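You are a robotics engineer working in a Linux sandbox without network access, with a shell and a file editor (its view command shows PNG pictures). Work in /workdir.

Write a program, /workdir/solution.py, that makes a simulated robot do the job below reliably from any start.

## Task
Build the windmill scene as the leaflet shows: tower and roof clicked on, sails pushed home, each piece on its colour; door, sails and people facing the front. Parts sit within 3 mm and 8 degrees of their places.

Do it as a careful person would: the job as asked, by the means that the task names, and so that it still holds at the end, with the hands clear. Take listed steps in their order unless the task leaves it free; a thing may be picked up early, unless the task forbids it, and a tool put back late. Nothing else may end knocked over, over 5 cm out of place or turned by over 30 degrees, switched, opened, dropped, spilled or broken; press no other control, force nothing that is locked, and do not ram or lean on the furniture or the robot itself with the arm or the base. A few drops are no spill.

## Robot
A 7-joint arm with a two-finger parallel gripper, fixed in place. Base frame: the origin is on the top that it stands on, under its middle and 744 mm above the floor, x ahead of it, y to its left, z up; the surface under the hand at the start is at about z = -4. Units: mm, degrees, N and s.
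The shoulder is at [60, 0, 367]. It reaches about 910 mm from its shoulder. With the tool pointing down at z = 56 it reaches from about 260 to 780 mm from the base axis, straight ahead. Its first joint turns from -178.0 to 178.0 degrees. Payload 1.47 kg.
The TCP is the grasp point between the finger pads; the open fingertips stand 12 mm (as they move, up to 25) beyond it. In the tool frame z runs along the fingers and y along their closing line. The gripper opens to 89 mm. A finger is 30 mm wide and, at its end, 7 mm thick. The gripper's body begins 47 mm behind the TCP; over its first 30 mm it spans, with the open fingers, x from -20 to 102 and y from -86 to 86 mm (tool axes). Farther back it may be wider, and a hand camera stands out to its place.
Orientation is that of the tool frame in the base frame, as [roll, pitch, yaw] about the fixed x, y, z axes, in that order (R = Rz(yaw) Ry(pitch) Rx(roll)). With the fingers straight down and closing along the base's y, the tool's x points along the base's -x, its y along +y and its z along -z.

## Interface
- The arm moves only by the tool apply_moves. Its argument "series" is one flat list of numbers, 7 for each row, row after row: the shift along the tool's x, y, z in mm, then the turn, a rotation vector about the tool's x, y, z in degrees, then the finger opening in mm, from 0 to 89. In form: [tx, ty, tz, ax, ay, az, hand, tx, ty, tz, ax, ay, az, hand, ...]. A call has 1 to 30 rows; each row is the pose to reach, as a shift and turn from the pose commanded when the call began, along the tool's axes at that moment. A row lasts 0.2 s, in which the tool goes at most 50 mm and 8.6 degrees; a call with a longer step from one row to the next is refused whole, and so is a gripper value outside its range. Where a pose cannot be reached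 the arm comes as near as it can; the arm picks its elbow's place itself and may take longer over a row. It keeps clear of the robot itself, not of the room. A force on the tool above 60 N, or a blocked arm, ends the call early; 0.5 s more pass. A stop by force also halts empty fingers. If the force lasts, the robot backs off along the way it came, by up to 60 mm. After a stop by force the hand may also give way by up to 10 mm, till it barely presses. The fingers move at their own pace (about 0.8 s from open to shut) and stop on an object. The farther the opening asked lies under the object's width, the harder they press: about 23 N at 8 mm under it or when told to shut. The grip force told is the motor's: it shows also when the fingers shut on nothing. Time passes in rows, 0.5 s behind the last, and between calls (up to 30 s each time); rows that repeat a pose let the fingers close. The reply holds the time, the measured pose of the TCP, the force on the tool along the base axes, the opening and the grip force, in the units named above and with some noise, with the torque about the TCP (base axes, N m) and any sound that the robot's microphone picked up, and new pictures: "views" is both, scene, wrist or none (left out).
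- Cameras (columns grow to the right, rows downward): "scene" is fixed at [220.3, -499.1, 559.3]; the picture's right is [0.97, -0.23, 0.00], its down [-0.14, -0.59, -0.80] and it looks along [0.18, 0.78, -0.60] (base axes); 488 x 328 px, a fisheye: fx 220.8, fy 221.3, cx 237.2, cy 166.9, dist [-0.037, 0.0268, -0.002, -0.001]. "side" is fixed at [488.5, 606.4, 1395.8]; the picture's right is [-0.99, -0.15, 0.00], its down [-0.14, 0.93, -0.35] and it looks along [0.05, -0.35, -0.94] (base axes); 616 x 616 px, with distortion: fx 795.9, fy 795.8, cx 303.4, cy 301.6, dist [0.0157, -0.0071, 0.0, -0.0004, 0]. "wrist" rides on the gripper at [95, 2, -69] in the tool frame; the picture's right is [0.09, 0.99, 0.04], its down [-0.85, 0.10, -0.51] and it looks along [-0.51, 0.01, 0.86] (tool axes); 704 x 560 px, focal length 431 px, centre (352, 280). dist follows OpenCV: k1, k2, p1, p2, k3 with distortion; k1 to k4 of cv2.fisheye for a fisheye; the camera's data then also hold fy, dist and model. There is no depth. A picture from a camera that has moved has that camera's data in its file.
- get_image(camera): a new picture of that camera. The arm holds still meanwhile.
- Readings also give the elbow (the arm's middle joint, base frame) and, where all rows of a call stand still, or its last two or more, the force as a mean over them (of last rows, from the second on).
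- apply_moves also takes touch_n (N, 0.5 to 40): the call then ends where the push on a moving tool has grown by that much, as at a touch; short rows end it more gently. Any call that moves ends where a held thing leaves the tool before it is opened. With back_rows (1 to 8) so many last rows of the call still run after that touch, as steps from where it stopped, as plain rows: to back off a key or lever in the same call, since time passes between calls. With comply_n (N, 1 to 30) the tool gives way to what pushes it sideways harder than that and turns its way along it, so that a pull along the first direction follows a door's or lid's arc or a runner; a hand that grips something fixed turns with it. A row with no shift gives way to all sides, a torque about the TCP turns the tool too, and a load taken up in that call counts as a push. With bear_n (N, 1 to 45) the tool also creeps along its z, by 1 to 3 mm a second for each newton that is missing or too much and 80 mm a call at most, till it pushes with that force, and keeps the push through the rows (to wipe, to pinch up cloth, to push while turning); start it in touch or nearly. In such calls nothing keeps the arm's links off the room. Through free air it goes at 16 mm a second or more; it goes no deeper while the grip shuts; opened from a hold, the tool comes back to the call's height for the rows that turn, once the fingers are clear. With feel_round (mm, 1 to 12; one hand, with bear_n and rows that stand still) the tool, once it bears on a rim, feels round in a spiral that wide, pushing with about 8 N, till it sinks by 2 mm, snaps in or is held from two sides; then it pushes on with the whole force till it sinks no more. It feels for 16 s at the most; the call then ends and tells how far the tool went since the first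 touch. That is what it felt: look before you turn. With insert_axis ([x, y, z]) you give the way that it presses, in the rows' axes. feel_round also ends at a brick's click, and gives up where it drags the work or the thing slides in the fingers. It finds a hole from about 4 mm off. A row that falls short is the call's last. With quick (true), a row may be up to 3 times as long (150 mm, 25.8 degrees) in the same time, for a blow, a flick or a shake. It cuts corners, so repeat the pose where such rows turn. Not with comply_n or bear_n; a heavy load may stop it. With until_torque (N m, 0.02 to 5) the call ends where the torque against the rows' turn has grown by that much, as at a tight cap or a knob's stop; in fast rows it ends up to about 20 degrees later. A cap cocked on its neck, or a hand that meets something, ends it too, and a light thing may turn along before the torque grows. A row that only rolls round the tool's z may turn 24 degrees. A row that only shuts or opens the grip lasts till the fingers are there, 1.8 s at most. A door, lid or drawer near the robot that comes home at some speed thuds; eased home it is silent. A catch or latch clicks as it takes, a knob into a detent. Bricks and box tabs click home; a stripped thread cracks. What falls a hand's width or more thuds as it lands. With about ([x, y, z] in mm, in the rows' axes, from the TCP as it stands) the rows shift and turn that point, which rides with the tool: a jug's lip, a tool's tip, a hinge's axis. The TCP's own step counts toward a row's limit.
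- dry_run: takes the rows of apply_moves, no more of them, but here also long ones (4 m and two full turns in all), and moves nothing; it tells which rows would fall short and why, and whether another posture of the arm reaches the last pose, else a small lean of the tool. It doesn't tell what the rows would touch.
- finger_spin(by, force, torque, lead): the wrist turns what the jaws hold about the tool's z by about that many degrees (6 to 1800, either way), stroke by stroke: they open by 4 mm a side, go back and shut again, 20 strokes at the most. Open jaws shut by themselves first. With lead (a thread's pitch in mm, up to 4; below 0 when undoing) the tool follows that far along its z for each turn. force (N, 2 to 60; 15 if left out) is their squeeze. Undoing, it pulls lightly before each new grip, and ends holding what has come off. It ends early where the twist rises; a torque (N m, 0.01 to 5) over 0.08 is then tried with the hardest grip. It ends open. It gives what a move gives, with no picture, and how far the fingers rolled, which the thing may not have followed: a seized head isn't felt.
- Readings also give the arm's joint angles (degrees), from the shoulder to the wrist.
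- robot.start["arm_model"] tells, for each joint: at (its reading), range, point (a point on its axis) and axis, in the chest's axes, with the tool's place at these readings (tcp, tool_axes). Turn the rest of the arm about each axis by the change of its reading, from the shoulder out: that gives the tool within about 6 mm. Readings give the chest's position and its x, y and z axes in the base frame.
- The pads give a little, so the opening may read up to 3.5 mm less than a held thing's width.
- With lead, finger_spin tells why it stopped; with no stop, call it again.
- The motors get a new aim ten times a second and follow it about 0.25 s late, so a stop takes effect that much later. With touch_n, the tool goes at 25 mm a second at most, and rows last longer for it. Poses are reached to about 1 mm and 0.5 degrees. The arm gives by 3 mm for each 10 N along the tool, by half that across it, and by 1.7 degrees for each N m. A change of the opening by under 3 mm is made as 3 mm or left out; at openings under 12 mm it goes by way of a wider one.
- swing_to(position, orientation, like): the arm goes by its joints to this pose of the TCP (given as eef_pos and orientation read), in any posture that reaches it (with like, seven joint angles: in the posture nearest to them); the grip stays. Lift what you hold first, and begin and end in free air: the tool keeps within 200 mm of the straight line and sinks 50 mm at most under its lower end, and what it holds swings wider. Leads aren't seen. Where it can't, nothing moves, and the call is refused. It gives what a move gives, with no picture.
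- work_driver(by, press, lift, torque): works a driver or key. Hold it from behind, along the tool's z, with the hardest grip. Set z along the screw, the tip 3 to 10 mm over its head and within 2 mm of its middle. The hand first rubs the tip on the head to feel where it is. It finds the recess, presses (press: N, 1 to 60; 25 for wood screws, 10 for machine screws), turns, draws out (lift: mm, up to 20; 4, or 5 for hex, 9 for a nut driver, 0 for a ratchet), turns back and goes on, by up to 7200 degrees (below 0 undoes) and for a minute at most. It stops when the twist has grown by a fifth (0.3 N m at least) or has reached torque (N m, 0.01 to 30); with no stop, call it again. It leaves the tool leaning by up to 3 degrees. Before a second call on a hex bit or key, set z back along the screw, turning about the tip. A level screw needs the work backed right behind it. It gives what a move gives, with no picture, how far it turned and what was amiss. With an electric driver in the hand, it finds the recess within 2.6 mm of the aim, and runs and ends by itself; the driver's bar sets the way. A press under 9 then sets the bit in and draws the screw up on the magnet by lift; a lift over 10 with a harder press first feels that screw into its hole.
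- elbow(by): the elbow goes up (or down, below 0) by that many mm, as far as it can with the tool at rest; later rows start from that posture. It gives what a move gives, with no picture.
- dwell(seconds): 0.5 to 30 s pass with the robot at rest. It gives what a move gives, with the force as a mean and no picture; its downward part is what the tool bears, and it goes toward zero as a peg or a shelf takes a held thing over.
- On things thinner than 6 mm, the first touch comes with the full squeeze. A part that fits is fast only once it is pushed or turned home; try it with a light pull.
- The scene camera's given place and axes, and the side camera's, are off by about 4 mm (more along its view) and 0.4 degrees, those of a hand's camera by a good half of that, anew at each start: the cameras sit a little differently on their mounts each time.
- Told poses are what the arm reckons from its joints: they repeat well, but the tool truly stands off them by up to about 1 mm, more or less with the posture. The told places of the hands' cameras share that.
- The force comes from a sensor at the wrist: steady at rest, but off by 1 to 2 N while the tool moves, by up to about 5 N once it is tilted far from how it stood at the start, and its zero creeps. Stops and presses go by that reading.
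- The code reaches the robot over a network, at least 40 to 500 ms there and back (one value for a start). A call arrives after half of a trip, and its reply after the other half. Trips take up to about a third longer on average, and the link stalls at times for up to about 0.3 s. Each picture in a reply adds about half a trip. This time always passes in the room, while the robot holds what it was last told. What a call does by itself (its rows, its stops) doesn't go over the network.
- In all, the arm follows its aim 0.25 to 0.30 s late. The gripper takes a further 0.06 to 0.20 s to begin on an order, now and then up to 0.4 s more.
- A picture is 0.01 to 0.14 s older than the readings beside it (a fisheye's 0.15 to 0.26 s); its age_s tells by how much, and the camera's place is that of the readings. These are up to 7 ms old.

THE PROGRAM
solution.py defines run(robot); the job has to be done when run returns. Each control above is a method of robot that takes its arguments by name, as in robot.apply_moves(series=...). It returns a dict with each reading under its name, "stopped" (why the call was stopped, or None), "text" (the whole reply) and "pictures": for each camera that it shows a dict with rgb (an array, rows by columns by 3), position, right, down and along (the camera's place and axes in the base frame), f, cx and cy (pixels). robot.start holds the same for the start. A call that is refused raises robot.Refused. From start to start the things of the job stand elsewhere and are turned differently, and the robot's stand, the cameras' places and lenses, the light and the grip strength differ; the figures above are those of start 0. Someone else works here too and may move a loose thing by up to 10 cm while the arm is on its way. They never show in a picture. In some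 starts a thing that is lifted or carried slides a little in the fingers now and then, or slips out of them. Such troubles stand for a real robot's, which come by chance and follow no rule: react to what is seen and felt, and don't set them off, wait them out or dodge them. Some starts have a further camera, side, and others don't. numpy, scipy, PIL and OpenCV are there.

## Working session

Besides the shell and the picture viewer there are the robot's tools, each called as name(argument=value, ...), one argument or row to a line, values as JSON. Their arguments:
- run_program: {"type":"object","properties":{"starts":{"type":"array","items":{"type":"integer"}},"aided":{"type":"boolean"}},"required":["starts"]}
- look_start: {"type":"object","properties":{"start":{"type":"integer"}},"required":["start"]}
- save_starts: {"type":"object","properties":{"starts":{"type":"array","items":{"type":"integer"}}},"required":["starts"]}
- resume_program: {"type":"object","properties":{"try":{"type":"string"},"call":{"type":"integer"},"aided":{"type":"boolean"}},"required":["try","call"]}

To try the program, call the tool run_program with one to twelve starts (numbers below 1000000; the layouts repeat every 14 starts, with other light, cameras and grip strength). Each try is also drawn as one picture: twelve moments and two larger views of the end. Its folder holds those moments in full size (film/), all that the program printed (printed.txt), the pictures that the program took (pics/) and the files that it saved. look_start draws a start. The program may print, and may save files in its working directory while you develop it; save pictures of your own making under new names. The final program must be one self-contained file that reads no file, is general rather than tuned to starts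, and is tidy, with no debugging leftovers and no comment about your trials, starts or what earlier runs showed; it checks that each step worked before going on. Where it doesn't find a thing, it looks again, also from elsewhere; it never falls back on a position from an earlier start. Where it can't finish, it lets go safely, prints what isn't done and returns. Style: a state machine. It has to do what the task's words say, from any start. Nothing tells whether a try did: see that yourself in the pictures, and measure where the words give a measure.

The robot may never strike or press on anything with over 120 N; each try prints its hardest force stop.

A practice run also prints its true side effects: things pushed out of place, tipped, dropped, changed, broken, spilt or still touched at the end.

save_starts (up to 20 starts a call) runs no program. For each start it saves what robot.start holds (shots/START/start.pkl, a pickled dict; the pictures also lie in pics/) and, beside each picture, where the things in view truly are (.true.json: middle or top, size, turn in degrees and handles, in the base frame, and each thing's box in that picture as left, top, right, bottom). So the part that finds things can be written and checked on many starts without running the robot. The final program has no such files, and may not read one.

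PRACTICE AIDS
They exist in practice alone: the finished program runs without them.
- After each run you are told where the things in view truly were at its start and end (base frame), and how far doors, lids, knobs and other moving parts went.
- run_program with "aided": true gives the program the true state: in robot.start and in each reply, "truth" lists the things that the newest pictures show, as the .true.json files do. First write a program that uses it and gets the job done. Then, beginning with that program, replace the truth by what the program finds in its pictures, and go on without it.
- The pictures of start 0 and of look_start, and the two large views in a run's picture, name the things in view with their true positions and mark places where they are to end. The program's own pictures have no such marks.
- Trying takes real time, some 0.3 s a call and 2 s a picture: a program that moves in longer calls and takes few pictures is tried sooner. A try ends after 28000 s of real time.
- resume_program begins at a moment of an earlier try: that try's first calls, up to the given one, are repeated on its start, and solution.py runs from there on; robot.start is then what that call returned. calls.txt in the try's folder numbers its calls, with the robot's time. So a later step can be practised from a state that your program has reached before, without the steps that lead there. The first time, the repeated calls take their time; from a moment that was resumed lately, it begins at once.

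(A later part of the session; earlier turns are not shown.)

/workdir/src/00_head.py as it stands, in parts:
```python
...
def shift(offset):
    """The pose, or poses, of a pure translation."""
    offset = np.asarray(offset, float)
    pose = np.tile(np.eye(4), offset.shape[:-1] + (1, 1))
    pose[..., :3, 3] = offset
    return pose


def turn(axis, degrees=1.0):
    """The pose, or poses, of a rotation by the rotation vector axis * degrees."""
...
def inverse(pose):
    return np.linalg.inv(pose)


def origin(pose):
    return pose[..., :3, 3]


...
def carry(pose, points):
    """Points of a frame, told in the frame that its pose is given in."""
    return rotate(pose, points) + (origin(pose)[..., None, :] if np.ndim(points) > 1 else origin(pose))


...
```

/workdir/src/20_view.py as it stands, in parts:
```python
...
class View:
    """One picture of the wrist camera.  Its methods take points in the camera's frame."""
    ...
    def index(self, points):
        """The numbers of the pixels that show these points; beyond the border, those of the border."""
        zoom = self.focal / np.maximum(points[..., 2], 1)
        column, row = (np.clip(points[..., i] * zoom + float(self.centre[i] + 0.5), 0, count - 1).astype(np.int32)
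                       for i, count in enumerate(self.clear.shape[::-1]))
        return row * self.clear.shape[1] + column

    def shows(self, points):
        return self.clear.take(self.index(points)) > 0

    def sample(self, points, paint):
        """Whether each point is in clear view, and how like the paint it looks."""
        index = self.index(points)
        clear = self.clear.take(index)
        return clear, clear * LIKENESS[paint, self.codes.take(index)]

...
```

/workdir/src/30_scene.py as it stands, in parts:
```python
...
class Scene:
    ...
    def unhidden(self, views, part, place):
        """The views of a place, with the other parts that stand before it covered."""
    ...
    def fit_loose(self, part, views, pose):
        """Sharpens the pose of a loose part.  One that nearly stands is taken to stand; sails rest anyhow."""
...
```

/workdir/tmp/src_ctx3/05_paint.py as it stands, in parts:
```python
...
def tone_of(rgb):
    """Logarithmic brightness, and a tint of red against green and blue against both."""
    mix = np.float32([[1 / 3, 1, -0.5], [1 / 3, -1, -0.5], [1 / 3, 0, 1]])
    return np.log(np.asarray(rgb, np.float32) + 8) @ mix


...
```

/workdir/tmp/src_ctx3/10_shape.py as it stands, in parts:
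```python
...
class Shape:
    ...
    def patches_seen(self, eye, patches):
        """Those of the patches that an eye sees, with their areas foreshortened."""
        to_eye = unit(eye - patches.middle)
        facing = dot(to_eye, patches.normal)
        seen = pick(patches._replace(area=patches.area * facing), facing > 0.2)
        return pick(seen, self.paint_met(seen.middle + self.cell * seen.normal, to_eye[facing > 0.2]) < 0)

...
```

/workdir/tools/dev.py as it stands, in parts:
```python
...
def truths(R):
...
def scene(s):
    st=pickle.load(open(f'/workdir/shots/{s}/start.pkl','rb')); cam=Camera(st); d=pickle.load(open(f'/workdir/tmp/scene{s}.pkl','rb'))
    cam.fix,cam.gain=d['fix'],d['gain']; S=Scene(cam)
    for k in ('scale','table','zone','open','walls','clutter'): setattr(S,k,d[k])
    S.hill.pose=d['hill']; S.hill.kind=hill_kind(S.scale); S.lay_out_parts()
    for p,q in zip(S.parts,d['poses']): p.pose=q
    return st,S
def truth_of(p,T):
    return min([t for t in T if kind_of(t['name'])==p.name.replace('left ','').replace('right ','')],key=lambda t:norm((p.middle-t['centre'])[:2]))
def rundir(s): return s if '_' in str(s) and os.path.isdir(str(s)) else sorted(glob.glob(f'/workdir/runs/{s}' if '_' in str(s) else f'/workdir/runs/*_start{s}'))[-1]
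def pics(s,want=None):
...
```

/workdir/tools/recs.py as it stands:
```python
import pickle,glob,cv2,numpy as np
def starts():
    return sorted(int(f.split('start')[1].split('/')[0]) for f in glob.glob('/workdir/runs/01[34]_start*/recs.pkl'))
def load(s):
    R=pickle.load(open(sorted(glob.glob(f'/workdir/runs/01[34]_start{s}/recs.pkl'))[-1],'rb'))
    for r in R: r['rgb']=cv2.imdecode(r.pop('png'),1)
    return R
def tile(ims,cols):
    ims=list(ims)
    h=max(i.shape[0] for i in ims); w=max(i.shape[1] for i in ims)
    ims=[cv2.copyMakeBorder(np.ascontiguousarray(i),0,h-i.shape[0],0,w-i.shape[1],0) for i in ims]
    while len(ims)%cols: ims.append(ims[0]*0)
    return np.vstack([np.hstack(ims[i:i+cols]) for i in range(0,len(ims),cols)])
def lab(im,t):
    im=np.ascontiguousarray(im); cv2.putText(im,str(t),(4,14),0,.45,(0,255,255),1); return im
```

```bash
cd /workdir && cat runs/016_start*/log.txt | cut -c1-260
```

```text
0 0 None mean [-0.2  -0.1  -0.29  0.    0.    0.  ] std [0.   0.   0.03 0.   0.   0.  ] diff [0.   0.   0.03 0.   0.   0.  ]
0.1 0 None mean [-0.25 -0.23 -0.15  0.    0.    0.  ] std [0.08 0.07 0.07 0.   0.   0.  ] diff [0.05 0.03 0.07 0.   0.   0.  ]
0.25 0 None mean [-0.2  -0.21 -0.06  0.    0.    0.  ] std [0.23 0.09 0.36 0.   0.   0.  ] diff [0.16 0.1  0.42 0.   0.   0.  ]
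0.45 0 None mean [ 0.09  0.1  -0.16  0.   -0.01  0.  ] std [0.22 0.34 0.34 0.   0.03 0.  ] diff [0.24 0.37 0.5  0.   0.04 0.  ]
0.9 0 None mean [-0.18  0.13 -0.2   0.    0.    0.  ] std [0.24 0.29 0.33 0.   0.   0.  ] diff [0.33 0.42 0.48 0.   0.   0.  ]
2 0 None mean [-0.3  -0.13 -0.28  0.    0.    0.  ] std [0.25 0.3  0.32 0.   0.   0.  ] diff [0.33 0.4  0.39 0.   0.   0.  ]
5 0 None mean [-0.42 -0.1  -0.36  0.   -0.01  0.  ] std [0.38 0.29 0.27 0.   0.03 0.  ] diff [0.52 0.4  0.42 0.   0.04 0.  ]
20 0 None mean [-0.36 -0.07 -0.3   0.    0.    0.  ] std [0.32 0.32 0.23 0.   0.   0.  ] diff [0.54 0.4  0.28 0.   0.   0.  ]
0 0.1 None mean [-0.28 -0.22 -0.07 -0.04 -0.04 -0.03] std [0.   0.03 0.   0.07 0.03 0.08] diff [0.   0.03 0.   0.06 0.06 0.05]
0 0.4 None mean [-0.38  0.15 -0.13  0.08 -0.13 -0.03] std [0.07 0.19 0.13 0.15 0.12 0.14] diff [0.07 0.13 0.09 0.24 0.18 0.17]
0.45 0 3 mean [-0.38 -0.12 -0.44 -0.1  -0.11  0.25] std [0.2  0.34 0.21 0.   0.   0.  ] diff [0.31 0.37 0.31 0.   0.   0.  ]
2 0 3 mean [-0.19  0.04  0.06 -0.1  -0.11  0.23] std [0.23 0.28 0.26 0.   0.   0.04] diff [0.36 0.41 0.35 0.   0.   0.04]
8 0 3 mean [-0.11  0.04  0.22 -0.1  -0.11  0.22] std [0.29 0.24 0.21 0.   0.   0.05] diff [0.42 0.35 0.32 0.   0.   0.05]
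time_s: 162.2
eef_pos: [415.5, 353.2, 315.0]
orientation: [-178.0, -0.4, -178.5]
contact_force: [-0.2, 0.3, 0.1]
mean force: [-0.27, 0.29, 0.2]
moment: [-0.04, -0.03, 0.01]
grip_width: 88.8
gripper_force: 0.1
joint angles: [38.6, 7.9, 7.1, 109.1, -2.3, 64.8, -134.8]
elbow: [128.0, 62.1, 650.1]
chest position: [0.1, 0.0, 366.9]
chest axes: [[1.0, 0.0, 0.0], [0.0, 1.0, 0.0], [0.0, 0.0, 1.0]]
['stopped', 'text', 'time_s', 'eef_pos', 'orientation', 'contact_force', 'mean force', 'moment', 'grip_width', 'gripper_force', 'joint angles', 'elbow', 'chest position', 'chest axes', 'truth', 'pictures']
[-0.23, 0.27, 0.19] [-0.05, -0.04, 0.01]
[-0.22, 0.29, 0.17] [-0.06, -0.02, 0.01]
[-0.2, 0.27, 0.17] [-0.04, -0.04, 0.01]
[-0.23, 0.25, 0.15] [-0.03, -0.04, 0.01]
[-0.3, 0.21, 0.18] [-0.03, -0.06, 0.01]
time_s: 169.3
eef_pos: [415.5, 353.2, 315.0]
orientation: [-178.0, -0.4, -178.5]
contact_force: [-0.4, 0.2, 0.2]
mean force: [-0.3, 0.21, 0.18]
moment: [-0.03, -0.06, 0.01]
grip_width: 88.8
gripper_force: 0.1
joint angles: [38.6, 7.9, 7.1, 109.1, -2.3, 64.8, -134.8]
elbow: [128.0, 62.1, 650.1]
joints allow a turn about the tool's z of: [310.0, -40.0]
chest position: [0.1, 0.0, 366.9]
chest axes: [[1.0, 0.0, 0.0], [0.0, 1.0, 0.0], [0.0, 0.0, 1.0]]
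0 0 None mean [-0.3   0.    0.21  0.    0.    0.  ] std [0.   0.   0.03 0.   0.   0.  ] diff [0.   0.   0.03 0.   0.   0.  ]
0.1 0 None mean [-0.35 -0.13  0.35  0.    0.    0.  ] std [0.08 0.07 0.07 0.   0.   0.  ] diff [0.05 0.03 0.07 0.   0.   0.  ]
0.25 0 None mean [-0.16 -0.06  0.43  0.    0.    0.  ] std [0.28 0.14 0.24 0.   0.   0.  ] diff [0.16 0.11 0.32 0.   0.   0.  ]
0.45 0 None mean [0.32 0.13 0.15 0.   0.   0.  ] std [0.18 0.28 0.3  0.   0.   0.  ] diff [0.29 0.26 0.45 0.   0.   0.  ]
0.9 0 None mean [ 0.16 -0.08  0.18  0.    0.    0.  ] std [0.32 0.33 0.33 0.   0.   0.  ] diff [0.37 0.48 0.45 0.   0.   0.  ]
2 0 None mean [ 0.2   0.02  0.22  0.   -0.    0.01] std [0.26 0.22 0.29 0.   0.   0.03] diff [0.34 0.24 0.45 0.   0.   0.04]
5 0 None mean [-0.19 -0.08  0.25  0.    0.    0.  ] std [0.4  0.25 0.29 0.   0.   0.  ] diff [0.56 0.45 0.46 0.   0.   0.  ]
20 0 None mean [-0.17 -0.18  0.31  0.    0.    0.  ] std [0.31 0.22 0.2  0.   0.   0.  ] diff [0.37 0.38 0.27 0.   0.   0.  ]
0 0.1 None mean [ 0.13 -0.42  0.73 -0.04 -0.04 -0.03] std [0.03 0.03 0.   0.07 0.03 0.08] diff [0.03 0.03 0.   0.06 0.06 0.05]
0 0.4 None mean [ 0.17 -0.24  0.64  0.02  0.06 -0.07] std [0.08 0.12 0.08 0.13 0.12 0.12] diff [0.1  0.06 0.06 0.21 0.12 0.18]
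0.45 0 3 mean [-0.16 -0.47  0.44  0.2   0.2  -0.25] std [0.36 0.24 0.21 0.   0.   0.  ] diff [0.39 0.25 0.3  0.   0.   0.  ]
2 0 3 mean [-0.04 -0.38  0.69  0.18  0.2  -0.25] std [0.28 0.24 0.16 0.04 0.   0.  ] diff [0.31 0.33 0.24 0.06 0.   0.  ]
8 0 3 mean [ 0.04 -0.21  0.65  0.18  0.2  -0.25] std [0.28 0.27 0.32 0.04 0.   0.  ] diff [0.47 0.24 0.61 0.06 0.   0.  ]
time_s: 165.6
eef_pos: [504.6, -166.0, 285.4]
orientation: [-178.4, -0.7, -179.0]
contact_force: [0.1, -0.2, 0.4]
mean force: [0.03, -0.24, 0.44]
moment: [0.04, 0.01, 0.0]
grip_width: 88.9
gripper_force: 0.2
joint angles: [-37.8, 3.7, 18.3, 119.9, -3.5, 56.7, 161.4]
elbow: [124.1, -29.0, 656.0]
chest position: [0.2, 0.0, 367.0]
chest axes: [[1.0, 0.0, 0.0], [0.0, 1.0, 0.0], [0.0, 0.0, 1.0]]
['stopped', 'text', 'time_s', 'eef_pos', 'orientation', 'contact_force', 'mean force', 'moment', 'grip_width', 'gripper_force', 'joint angles', 'elbow', 'chest position', 'chest axes', 'truth', 'pictures']
[0.04, -0.24, 0.41] [0.04, 0.02, 0.0]
[0.02, -0.24, 0.4] [0.05, -0.03, 0.0]
[0.02, -0.22, 0.41] [0.02, 0.0, 0.0]
[0.01, -0.21, 0.43] [0.04, -0.01, 0.0]
[0.03, -0.23, 0.4] [0.04, 0.0, 0.0]
time_s: 172.8
eef_pos: [504.6, -166.0, 285.3]
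orientation: [-178.4, -0.7, -179.0]
contact_force: [0.0, -0.2, 0.3]
mean force: [0.03, -0.23, 0.4]
moment: [0.04, 0.0, 0.0]
grip_width: 88.9
gripper_force: 0.1
joint angles: [-37.8, 3.7, 18.3, 119.9, -3.5, 56.7, 161.4]
elbow: [124.1, -29.0, 656.0]
joints allow a turn about the tool's z of: [10.0, -330.0]
chest position: [0.2, 0.0, 367.0]
chest axes: [[1.0, 0.0, 0.0], [0.0, 1.0, 0.0], [0.0, 0.0, 1.0]]
```

```bash
cd /workdir && cat tools/t12.py; cat tools/t7.py; time python tools/t12.py 2>&1 | tail -60 | cut -c1-250
```

```text
from dev import *
P=pics(26,range(21,28)); K=part_kinds(P[23]['scale']); k=K['tower']; pose=P[24]['poses']['tower'][0]@turn(Z,-7.7)
V=[view_of(P[n]) for n in range(21,27)]
print(front_evidence(k,V,pose@turn(Z,np.array([0,4,90.]))))
def cols(v,sh,pose):
    fr=inverse(v.pose)@pose; s=sh.patches_seen(origin(inverse(fr)),sh.patches); pts=carry(fr,s.middle); ok=v.shows(pts)
    for p in np.unique(s.paint[ok]):
        m=ok&(s.paint==p); c=v.rgb.reshape(-1,3)[v.index(pts[m])]*v.camera.gain
        print('  ',list(COLOURS)[p],np.median(c,0).round(),np.median(tone_of(c),0),TONES[p],'like %.2f table %.2f'%(v.sample(pts[m],p)[1].mean(),v.sample(pts[m],TABLE)[1].mean()))
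cols(V[2],k.shape,pose); cols(V[4],k.shape,pose)
P=pics(23,range(44,53)); K=part_kinds(P[48]['scale'])
v=view_of(P[48]); cols(v,K['sails'].shape,v.tool@P[49]['load'])
for a in (-12,12): print(a); cols(view_of(P[51]),K['sails'].shape,P[51]['poses']['sails'][0]@turn(Z,a))
print('holder'); cols(view_of(P[46]),K['sails'].shape,P[47]['poses']['sails'][0])
from dev import *
rows=[]
for s in (list(map(int,sys.argv[1:])) or starts()):
    R=load(s); T=truths(R); st,S=scene(s)
    for p in S.parts:
        if not p.kind.marks or p.pose is None or p.name=='tower': continue
        t=truth_of(p,T); V=S.unhidden([View(S.camera,r,r['w']) for r in R if r['tag']==t['name']],p,p.middle)
        if not V: continue
        p.pose,q=S.fit_loose(p.kind,V,p.pose); t0=time.time()
        P=p.pose@turn(Z,np.arange(0,360,10)); E=front_evidence(p.kind,V,P); dt=time.time()-t0
        for j,v in enumerate(V):
            i=E[:,j].argmax(); eye=origin(v.pose)-p.middle
            off=wrap(bearing(eye)-t['yaw']+90); err=wrap(bearing(P[i,:3,0])-t['yaw'])
            P2,q2=S.fit_loose(p.kind,V,P[i])
            rows.append((p.name,s,off,90-angle_between(eye,Z),E[i,j],err,wrap(bearing(P2[:3,0])-t['yaw']),q2))
pickle.dump(rows,open('/workdir/tmp/rows.pkl','wb')); print(dt)
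for n in sorted(set(r[0] for r in rows)):
    print(n); print('  '+' '.join('%d:%.2f/%d/%d'%(abs(r[2]),r[4],r[5],r[6]) for r in sorted([r for r in rows if r[0]==n],key=lambda r:abs(r[2]))))
[[ 0.    0.   -0.12  0.   -0.09 -0.  ]
 [ 0.    0.   -0.13  0.   -0.12 -0.01]
 [ 0.   -0.27  0.   -0.1  -0.1   0.  ]]
   hollow [79. 74. 60.] [ 4.37  0.07 -0.21] [ 4.2   0.08 -0.35] like 0.70 table 0.00
   stone [125. 126. 108.] [ 4.85  0.   -0.14] [ 4.77  0.04 -0.23] like 0.76 table 0.00
   door [ 20.  64. 128.] [ 4.17 -0.94  1.1 ] [ 4.07 -0.54  0.74] like 0.24 table 0.00
   black [24. 32. 38.] [ 3.67 -0.23  0.25] [ 3.65 -0.05  0.05] like 0.19 table 0.02
   hollow [67. 64. 54.] [ 4.24  0.05 -0.17] [ 4.2   0.08 -0.35] like 0.64 table 0.00
   stone [122. 120. 102.] [ 4.81  0.02 -0.16] [ 4.77  0.04 -0.23] like 0.81 table 0.00
   door [ 20.  60. 123.] [ 4.14 -0.93  1.1 ] [ 4.07 -0.54  0.74] like 0.29 table 0.00
   black [22. 29. 35.] [ 3.59 -0.22  0.25] [ 3.65 -0.05  0.05] like 0.23 table 0.02
Traceback (most recent call last):
  File "/workdir/tools/t12.py", line 11, in <module>
    P=pics(23,range(44,53)); K=part_kinds(P[48]['scale'])
  File "/workdir/tools/dev.py", line 42, in pics
    f=open(rundir(s)+'/views.pkl','rb'); out={}
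FileNotFoundError: [Errno 2] No such file or directory: '/workdir/runs/016_start23/views.pkl'
real	0m1.037s
user	0m1.350s
sys	0m0.099s
```

```bash
cd /workdir && sed -i "s|sorted(glob.glob(f'/workdir/runs/{s}' if '_' in str(s) else f'/workdir/runs/\*_start{s}'))\[-1\]|os.path.dirname(sorted(glob.glob(f'/workdir/runs/{s}/views.pkl' if '_' in str(s) else f'/workdir/runs/*_start{s}/views.pkl'))[-1])|" tools/dev.py && cat > tools/t13.py <<'EOF'
from dev import *
from collections import defaultdict
C=defaultdict(lambda:defaultdict(list)); L=defaultdict(lambda:defaultdict(list))
for s in starts():
    R=load(s); T=truths(R); st,S=scene(s)
    for p in S.parts:
        if p.pose is None: continue
        t=truth_of(p,T); V=S.unhidden([View(S.camera,r,r['w']) for r in R if r['tag']==t['name']],p,p.middle)
        if not V: continue
        if p.kind.marks and p.name!='tower': p.pose=shift(origin(p.pose))@turn(Z,t['yaw'])
        p.pose,q=S.fit_loose(p,V,p.pose)
        for v in V:
            fr=inverse(v.pose)@p.pose; sh=p.shape; f=sh.patches_seen(origin(inverse(fr)),sh.patches); pts=carry(fr,f.middle); ok=v.shows(pts)
            for k in np.unique(f.paint[ok]):
                m=ok&(f.paint==k)
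                if m.sum()>12:
                    key=(list(COLOURS)[k],p.name.split()[-1]); C[key][s].append(np.median(tone_of(v.rgb.reshape(-1,3)[v.index(pts[m])]*v.camera.gain),0)); L[key][s].append(v.sample(pts[m],k)[1].mean())
for key in sorted(C):
    a=np.array([np.median(x,0) for x in C[key].values()]); l=np.array([np.mean(x) for x in L[key].values()]); t=TONES[PAINT[key[0]]]
    print('%-10s %-9s n%2d'%(*key,len(a)),t,'d',np.median(a,0)-t,'lo',a.min(0)-t,'hi',a.max(0)-t,'like %.2f min %.2f'%(np.median(l),l.min()))
EOF
time python tools/t13.py 2>&1 | tail -60 | cut -c1-250
```

```text
axle       sails     n13 [ 4.25  0.1  -0.7 ] d [-0.5   0.05  0.29] lo [-0.93 -0.14 -0.17] hi [-0.27  0.23  0.54] like 0.17 min 0.07
black      drummer   n15 [ 3.65 -0.05  0.05] d [ 0.   -0.   -0.02] lo [-0.2  -0.03 -0.05] hi [0.19 0.07 0.11] like 0.78 min 0.62
black      tower     n 4 [ 3.65 -0.05  0.05] d [ 0.33  0.06 -0.2 ] lo [-0.47 -0.09 -0.43] hi [0.92 0.13 0.  ] like 0.24 min 0.00
blue       carrier   n16 [ 3.96 -0.45  0.81] d [-0.06 -0.03 -0.  ] lo [-0.31 -0.18 -0.16] hi [0.19 0.08 0.12] like 0.79 min 0.60
blue       drummer   n11 [ 3.96 -0.45  0.81] d [-0.3   0.08 -0.1 ] lo [-0.49 -0.03 -0.34] hi [0.21 0.12 0.02] like 0.59 min 0.39
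brass      roof      n 7 [ 3.73  0.09 -0.76] d [-0.09 -0.03  0.03] lo [-0.3  -0.09 -0.07] hi [0.17 0.07 0.48] like 0.87 min 0.17
bread      miller    n16 [ 3.99  0.24 -0.57] d [-0.04 -0.01 -0.  ] lo [-0.49 -0.35 -0.26] hi [0.26 0.15 0.61] like 0.63 min 0.01
bread      seller    n 8 [ 3.99  0.24 -0.57] d [-0.26 -0.02 -0.02] lo [-0.42 -0.09 -0.13] hi [0.09 0.04 0.14] like 0.79 min 0.54
brown      shepherd  n16 [ 3.74  0.24 -0.28] d [-0.11 -0.   -0.02] lo [-0.2  -0.06 -0.13] hi [0.02 0.1  0.08] like 0.81 min 0.65
cloth      sails     n15 [ 4.79  0.01 -0.11] d [-0.07  0.01 -0.02] lo [-0.54 -0.05 -0.2 ] hi [0.1  0.07 0.11] like 0.64 min 0.32
door       tower     n 6 [ 4.07 -0.54  0.74] d [-0.15  0.22 -0.45] lo [-0.46 -0.03 -1.12] hi [ 0.58  0.61 -0.03] like 0.30 min 0.00
felt       shepherd  n16 [ 3.71  0.05 -0.07] d [-0.09  0.   -0.01] lo [-0.3  -0.06 -0.05] hi [0.03 0.09 0.11] like 0.79 min 0.67
green      cypress   n16 [ 3.62 -0.45 -0.19] d [-0.06  0.    0.01] lo [-0.17 -0.11 -0.09] hi [0.09 0.12 0.12] like 0.82 min 0.59
green spot cypress   n16 [ 3.77 -0.6  -0.16] d [-0.09  0.01 -0.01] lo [-0.3  -0.08 -0.06] hi [0.17 0.12 0.15] like 0.84 min 0.52
grey       miller    n16 [ 4.28 -0.11  0.1 ] d [-0.12  0.01 -0.02] lo [-0.54 -0.03 -0.12] hi [0.21 0.07 0.11] like 0.78 min 0.55
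hollow     tower     n11 [ 4.2   0.08 -0.35] d [-0.02 -0.02  0.03] lo [-0.78 -0.05 -0.2 ] hi [0.58 0.08 0.14] like 0.72 min 0.54
jug        carrier   n15 [ 3.93 -0.51 -0.1 ] d [-0.05 -0.02 -0.04] lo [-0.73 -0.1  -0.13] hi [0.21 0.06 0.1 ] like 0.65 min 0.39
knob       sails     n15 [ 3.73  0.94 -0.6 ] d [-0.04 -0.15  0.09] lo [-0.26 -0.26 -0.08] hi [0.22 0.16 0.24] like 0.59 min 0.51
lilac      seller    n14 [4.5  0.1  0.29] d [ 0.   -0.   -0.02] lo [-0.5  -0.07 -0.15] hi [0.18 0.06 0.1 ] like 0.80 min 0.61
linen      carrier   n14 [ 4.51  0.   -0.11] d [ 0.08 -0.02 -0.02] lo [-0.42 -0.09 -0.09] hi [0.33 0.03 0.1 ] like 0.78 min 0.59
linen      drummer   n15 [ 4.51  0.   -0.11] d [-0.21  0.02 -0.02] lo [-0.67 -0.04 -0.1 ] hi [0.12 0.11 0.11] like 0.59 min 0.33
linen      seller    n10 [ 4.51  0.   -0.11] d [-0.08 -0.01 -0.02] lo [-0.33 -0.07 -0.11] hi [0.16 0.03 0.04] like 0.78 min 0.64
purple     seller    n15 [4.06 0.33 0.55] d [-0.07  0.01 -0.02] lo [-0.23 -0.1  -0.12] hi [0.15 0.12 0.11] like 0.81 min 0.68
red        drummer   n15 [ 3.86  0.95 -0.42] d [-0.13 -0.   -0.04] lo [-0.42 -0.12 -0.28] hi [0.16 0.18 0.06] like 0.72 min 0.47
sacking    sack      n16 [ 4.25  0.1  -0.73] d [-0.06 -0.01  0.16] lo [-0.38 -0.09 -0.02] hi [0.22 0.05 0.29] like 0.66 min 0.56
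skin       carrier   n16 [ 4.23  0.22 -0.36] d [ 0.05 -0.03  0.06] lo [-0.29 -0.16 -0.03] hi [0.29 0.02 0.14] like 0.61 min 0.48
skin       drummer   n15 [ 4.23  0.22 -0.36] d [-0.19  0.06 -0.07] lo [-0.64 -0.01 -0.2 ] hi [0.19 0.16 0.03] like 0.56 min 0.33
skin       miller    n16 [ 4.23  0.22 -0.36] d [ 0.17 -0.03  0.01] lo [-0.16 -0.22 -0.04] hi [0.37 0.04 0.21] like 0.72 min 0.37
skin       seller    n13 [ 4.23  0.22 -0.36] d [-0.1  -0.    0.04] lo [-0.54 -0.05 -0.08] hi [0.2  0.09 0.23] like 0.50 min 0.35
skin       shepherd  n16 [ 4.23  0.22 -0.36] d [-0.18 -0.   -0.03] lo [-0.64 -0.09 -0.14] hi [0.14 0.07 0.08] like 0.81 min 0.56
slate      shepherd  n16 [ 3.56 -0.06  0.03] d [-0.23  0.04 -0.1 ] lo [-0.69 -0.03 -0.16] hi [-0.01  0.14  0.04] like 0.53 min 0.26
slate      well      n16 [ 3.56 -0.06  0.03] d [-0.17 -0.01 -0.02] lo [-0.26 -0.08 -0.06] hi [0.11 0.07 0.1 ] like 0.73 min 0.52
spar       sails     n15 [ 3.9   0.27 -0.36] d [-0.04 -0.01  0.01] lo [-0.48 -0.15 -0.12] hi [0.13 0.06 0.1 ] like 0.76 min 0.51
stone      tower     n16 [ 4.77  0.04 -0.23] d [-0.09  0.   -0.02] lo [-0.18 -0.06 -0.08] hi [0.21 0.06 0.08] like 0.84 min 0.77
straw      seller    n15 [ 4.64  0.12 -0.61] d [-0.15 -0.   -0.05] lo [-0.39 -0.06 -0.2 ] hi [0.07 0.06 0.02] like 0.88 min 0.66
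tile       roof      n16 [ 4.24  0.61 -0.62] d [-0.03 -0.01 -0.01] lo [-0.19 -0.14 -0.19] hi [0.1  0.07 0.17] like 0.93 min 0.76
timber     roof      n16 [ 3.63  0.19 -0.3 ] d [-0.07  0.03 -0.06] lo [-0.32 -0.06 -0.23] hi [0.12 0.13 0.06] like 0.68 min 0.49
water      well      n16 [ 4.01 -0.42  0.47] d [-0.03  0.04 -0.04] lo [-0.23 -0.09 -0.31] hi [0.27 0.2  0.08] like 0.73 min 0.30
white      carrier   n16 [ 4.85 -0.04 -0.02] d [ 0.11 -0.   -0.01] lo [-0.22 -0.07 -0.07] hi [0.28 0.04 0.09] like 0.82 min 0.69
white      miller    n16 [ 4.85 -0.04 -0.02] d [-0.11 -0.01 -0.02] lo [-0.48 -0.08 -0.09] hi [0.07 0.05 0.1 ] like 0.80 min 0.52
white      shepherd  n13 [ 4.85 -0.04 -0.02] d [-0.12  0.   -0.05] lo [-0.71 -0.06 -0.11] hi [0.14 0.04 0.06] like 0.67 min 0.46
yellow     sack      n16 [ 4.19  0.15 -0.95] d [-0.2  -0.03  0.07] lo [-0.68 -0.1  -0.08] hi [0.04 0.05 0.21] like 0.74 min 0.61
real	0m41.097s
user	0m46.726s
sys	0m0.832s
```

```bash
cd /workdir && python tools/t12.py 2>&1 | tail -19 | cut -c1-250; python tools/show.py 015_start23 48-52 size=500 cols=3 plain
```

```text
   axle [57. 47. 32.] [ 3.95  0.19 -0.43] [ 4.25  0.1  -0.7 ] like 0.42 table 0.00
   knob [39. 17. 12.] [ 3.39  0.43 -0.31] [ 3.73  0.94 -0.6 ] like 0.34 table 0.00
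   spar [28. 23. 17.] [ 3.39  0.21 -0.37] [ 3.9   0.27 -0.36] like 0.56 table 0.00
   cloth [43. 44. 31.] [ 3.87 -0.01 -0.19] [ 4.79  0.01 -0.11] like 0.40 table 0.00
-12
   axle [67. 34. 25.] [ 3.86  0.59 -0.46] [ 4.25  0.1  -0.7 ] like 0.06 table 0.00
   knob [77. 42. 35.] [ 4.05  0.67 -0.46] [ 3.73  0.94 -0.6 ] like 0.44 table 0.00
   spar [86. 87. 71.] [ 4.51  0.01 -0.16] [ 3.9   0.27 -0.36] like 0.16 table 0.20
   cloth [86. 98. 84.] [ 4.57 -0.01 -0.15] [ 4.79  0.01 -0.11] like 0.37 table 0.20
12
   axle [72. 34. 24.] [ 3.87  0.59 -0.53] [ 4.25  0.1  -0.7 ] like 0.04 table 0.00
   knob [80. 46. 37.] [ 4.08  0.65 -0.42] [ 3.73  0.94 -0.6 ] like 0.36 table 0.00
   spar [64. 48. 32.] [ 4.05  0.26 -0.47] [ 3.9   0.27 -0.36] like 0.43 table 0.05
   cloth [61. 60. 44.] [ 4.14  0.02 -0.23] [ 4.79  0.01 -0.11] like 0.41 table 0.01
holder
   axle [38. 25. 18.] [ 3.54  0.33 -0.44] [ 4.25  0.1  -0.7 ] like 0.32 table 0.00
   knob [87. 26. 18.] [ 3.78  0.98 -0.77] [ 3.73  0.94 -0.6 ] like 0.64 table 0.00
   spar [63. 45. 30.] [ 3.96  0.3  -0.46] [ 3.9   0.27 -0.36] like 0.71 table 0.00
   cloth [142. 139. 118.] [ 4.94  0.01 -0.13] [ 4.79  0.01 -0.11] like 0.70 table 0.00
```

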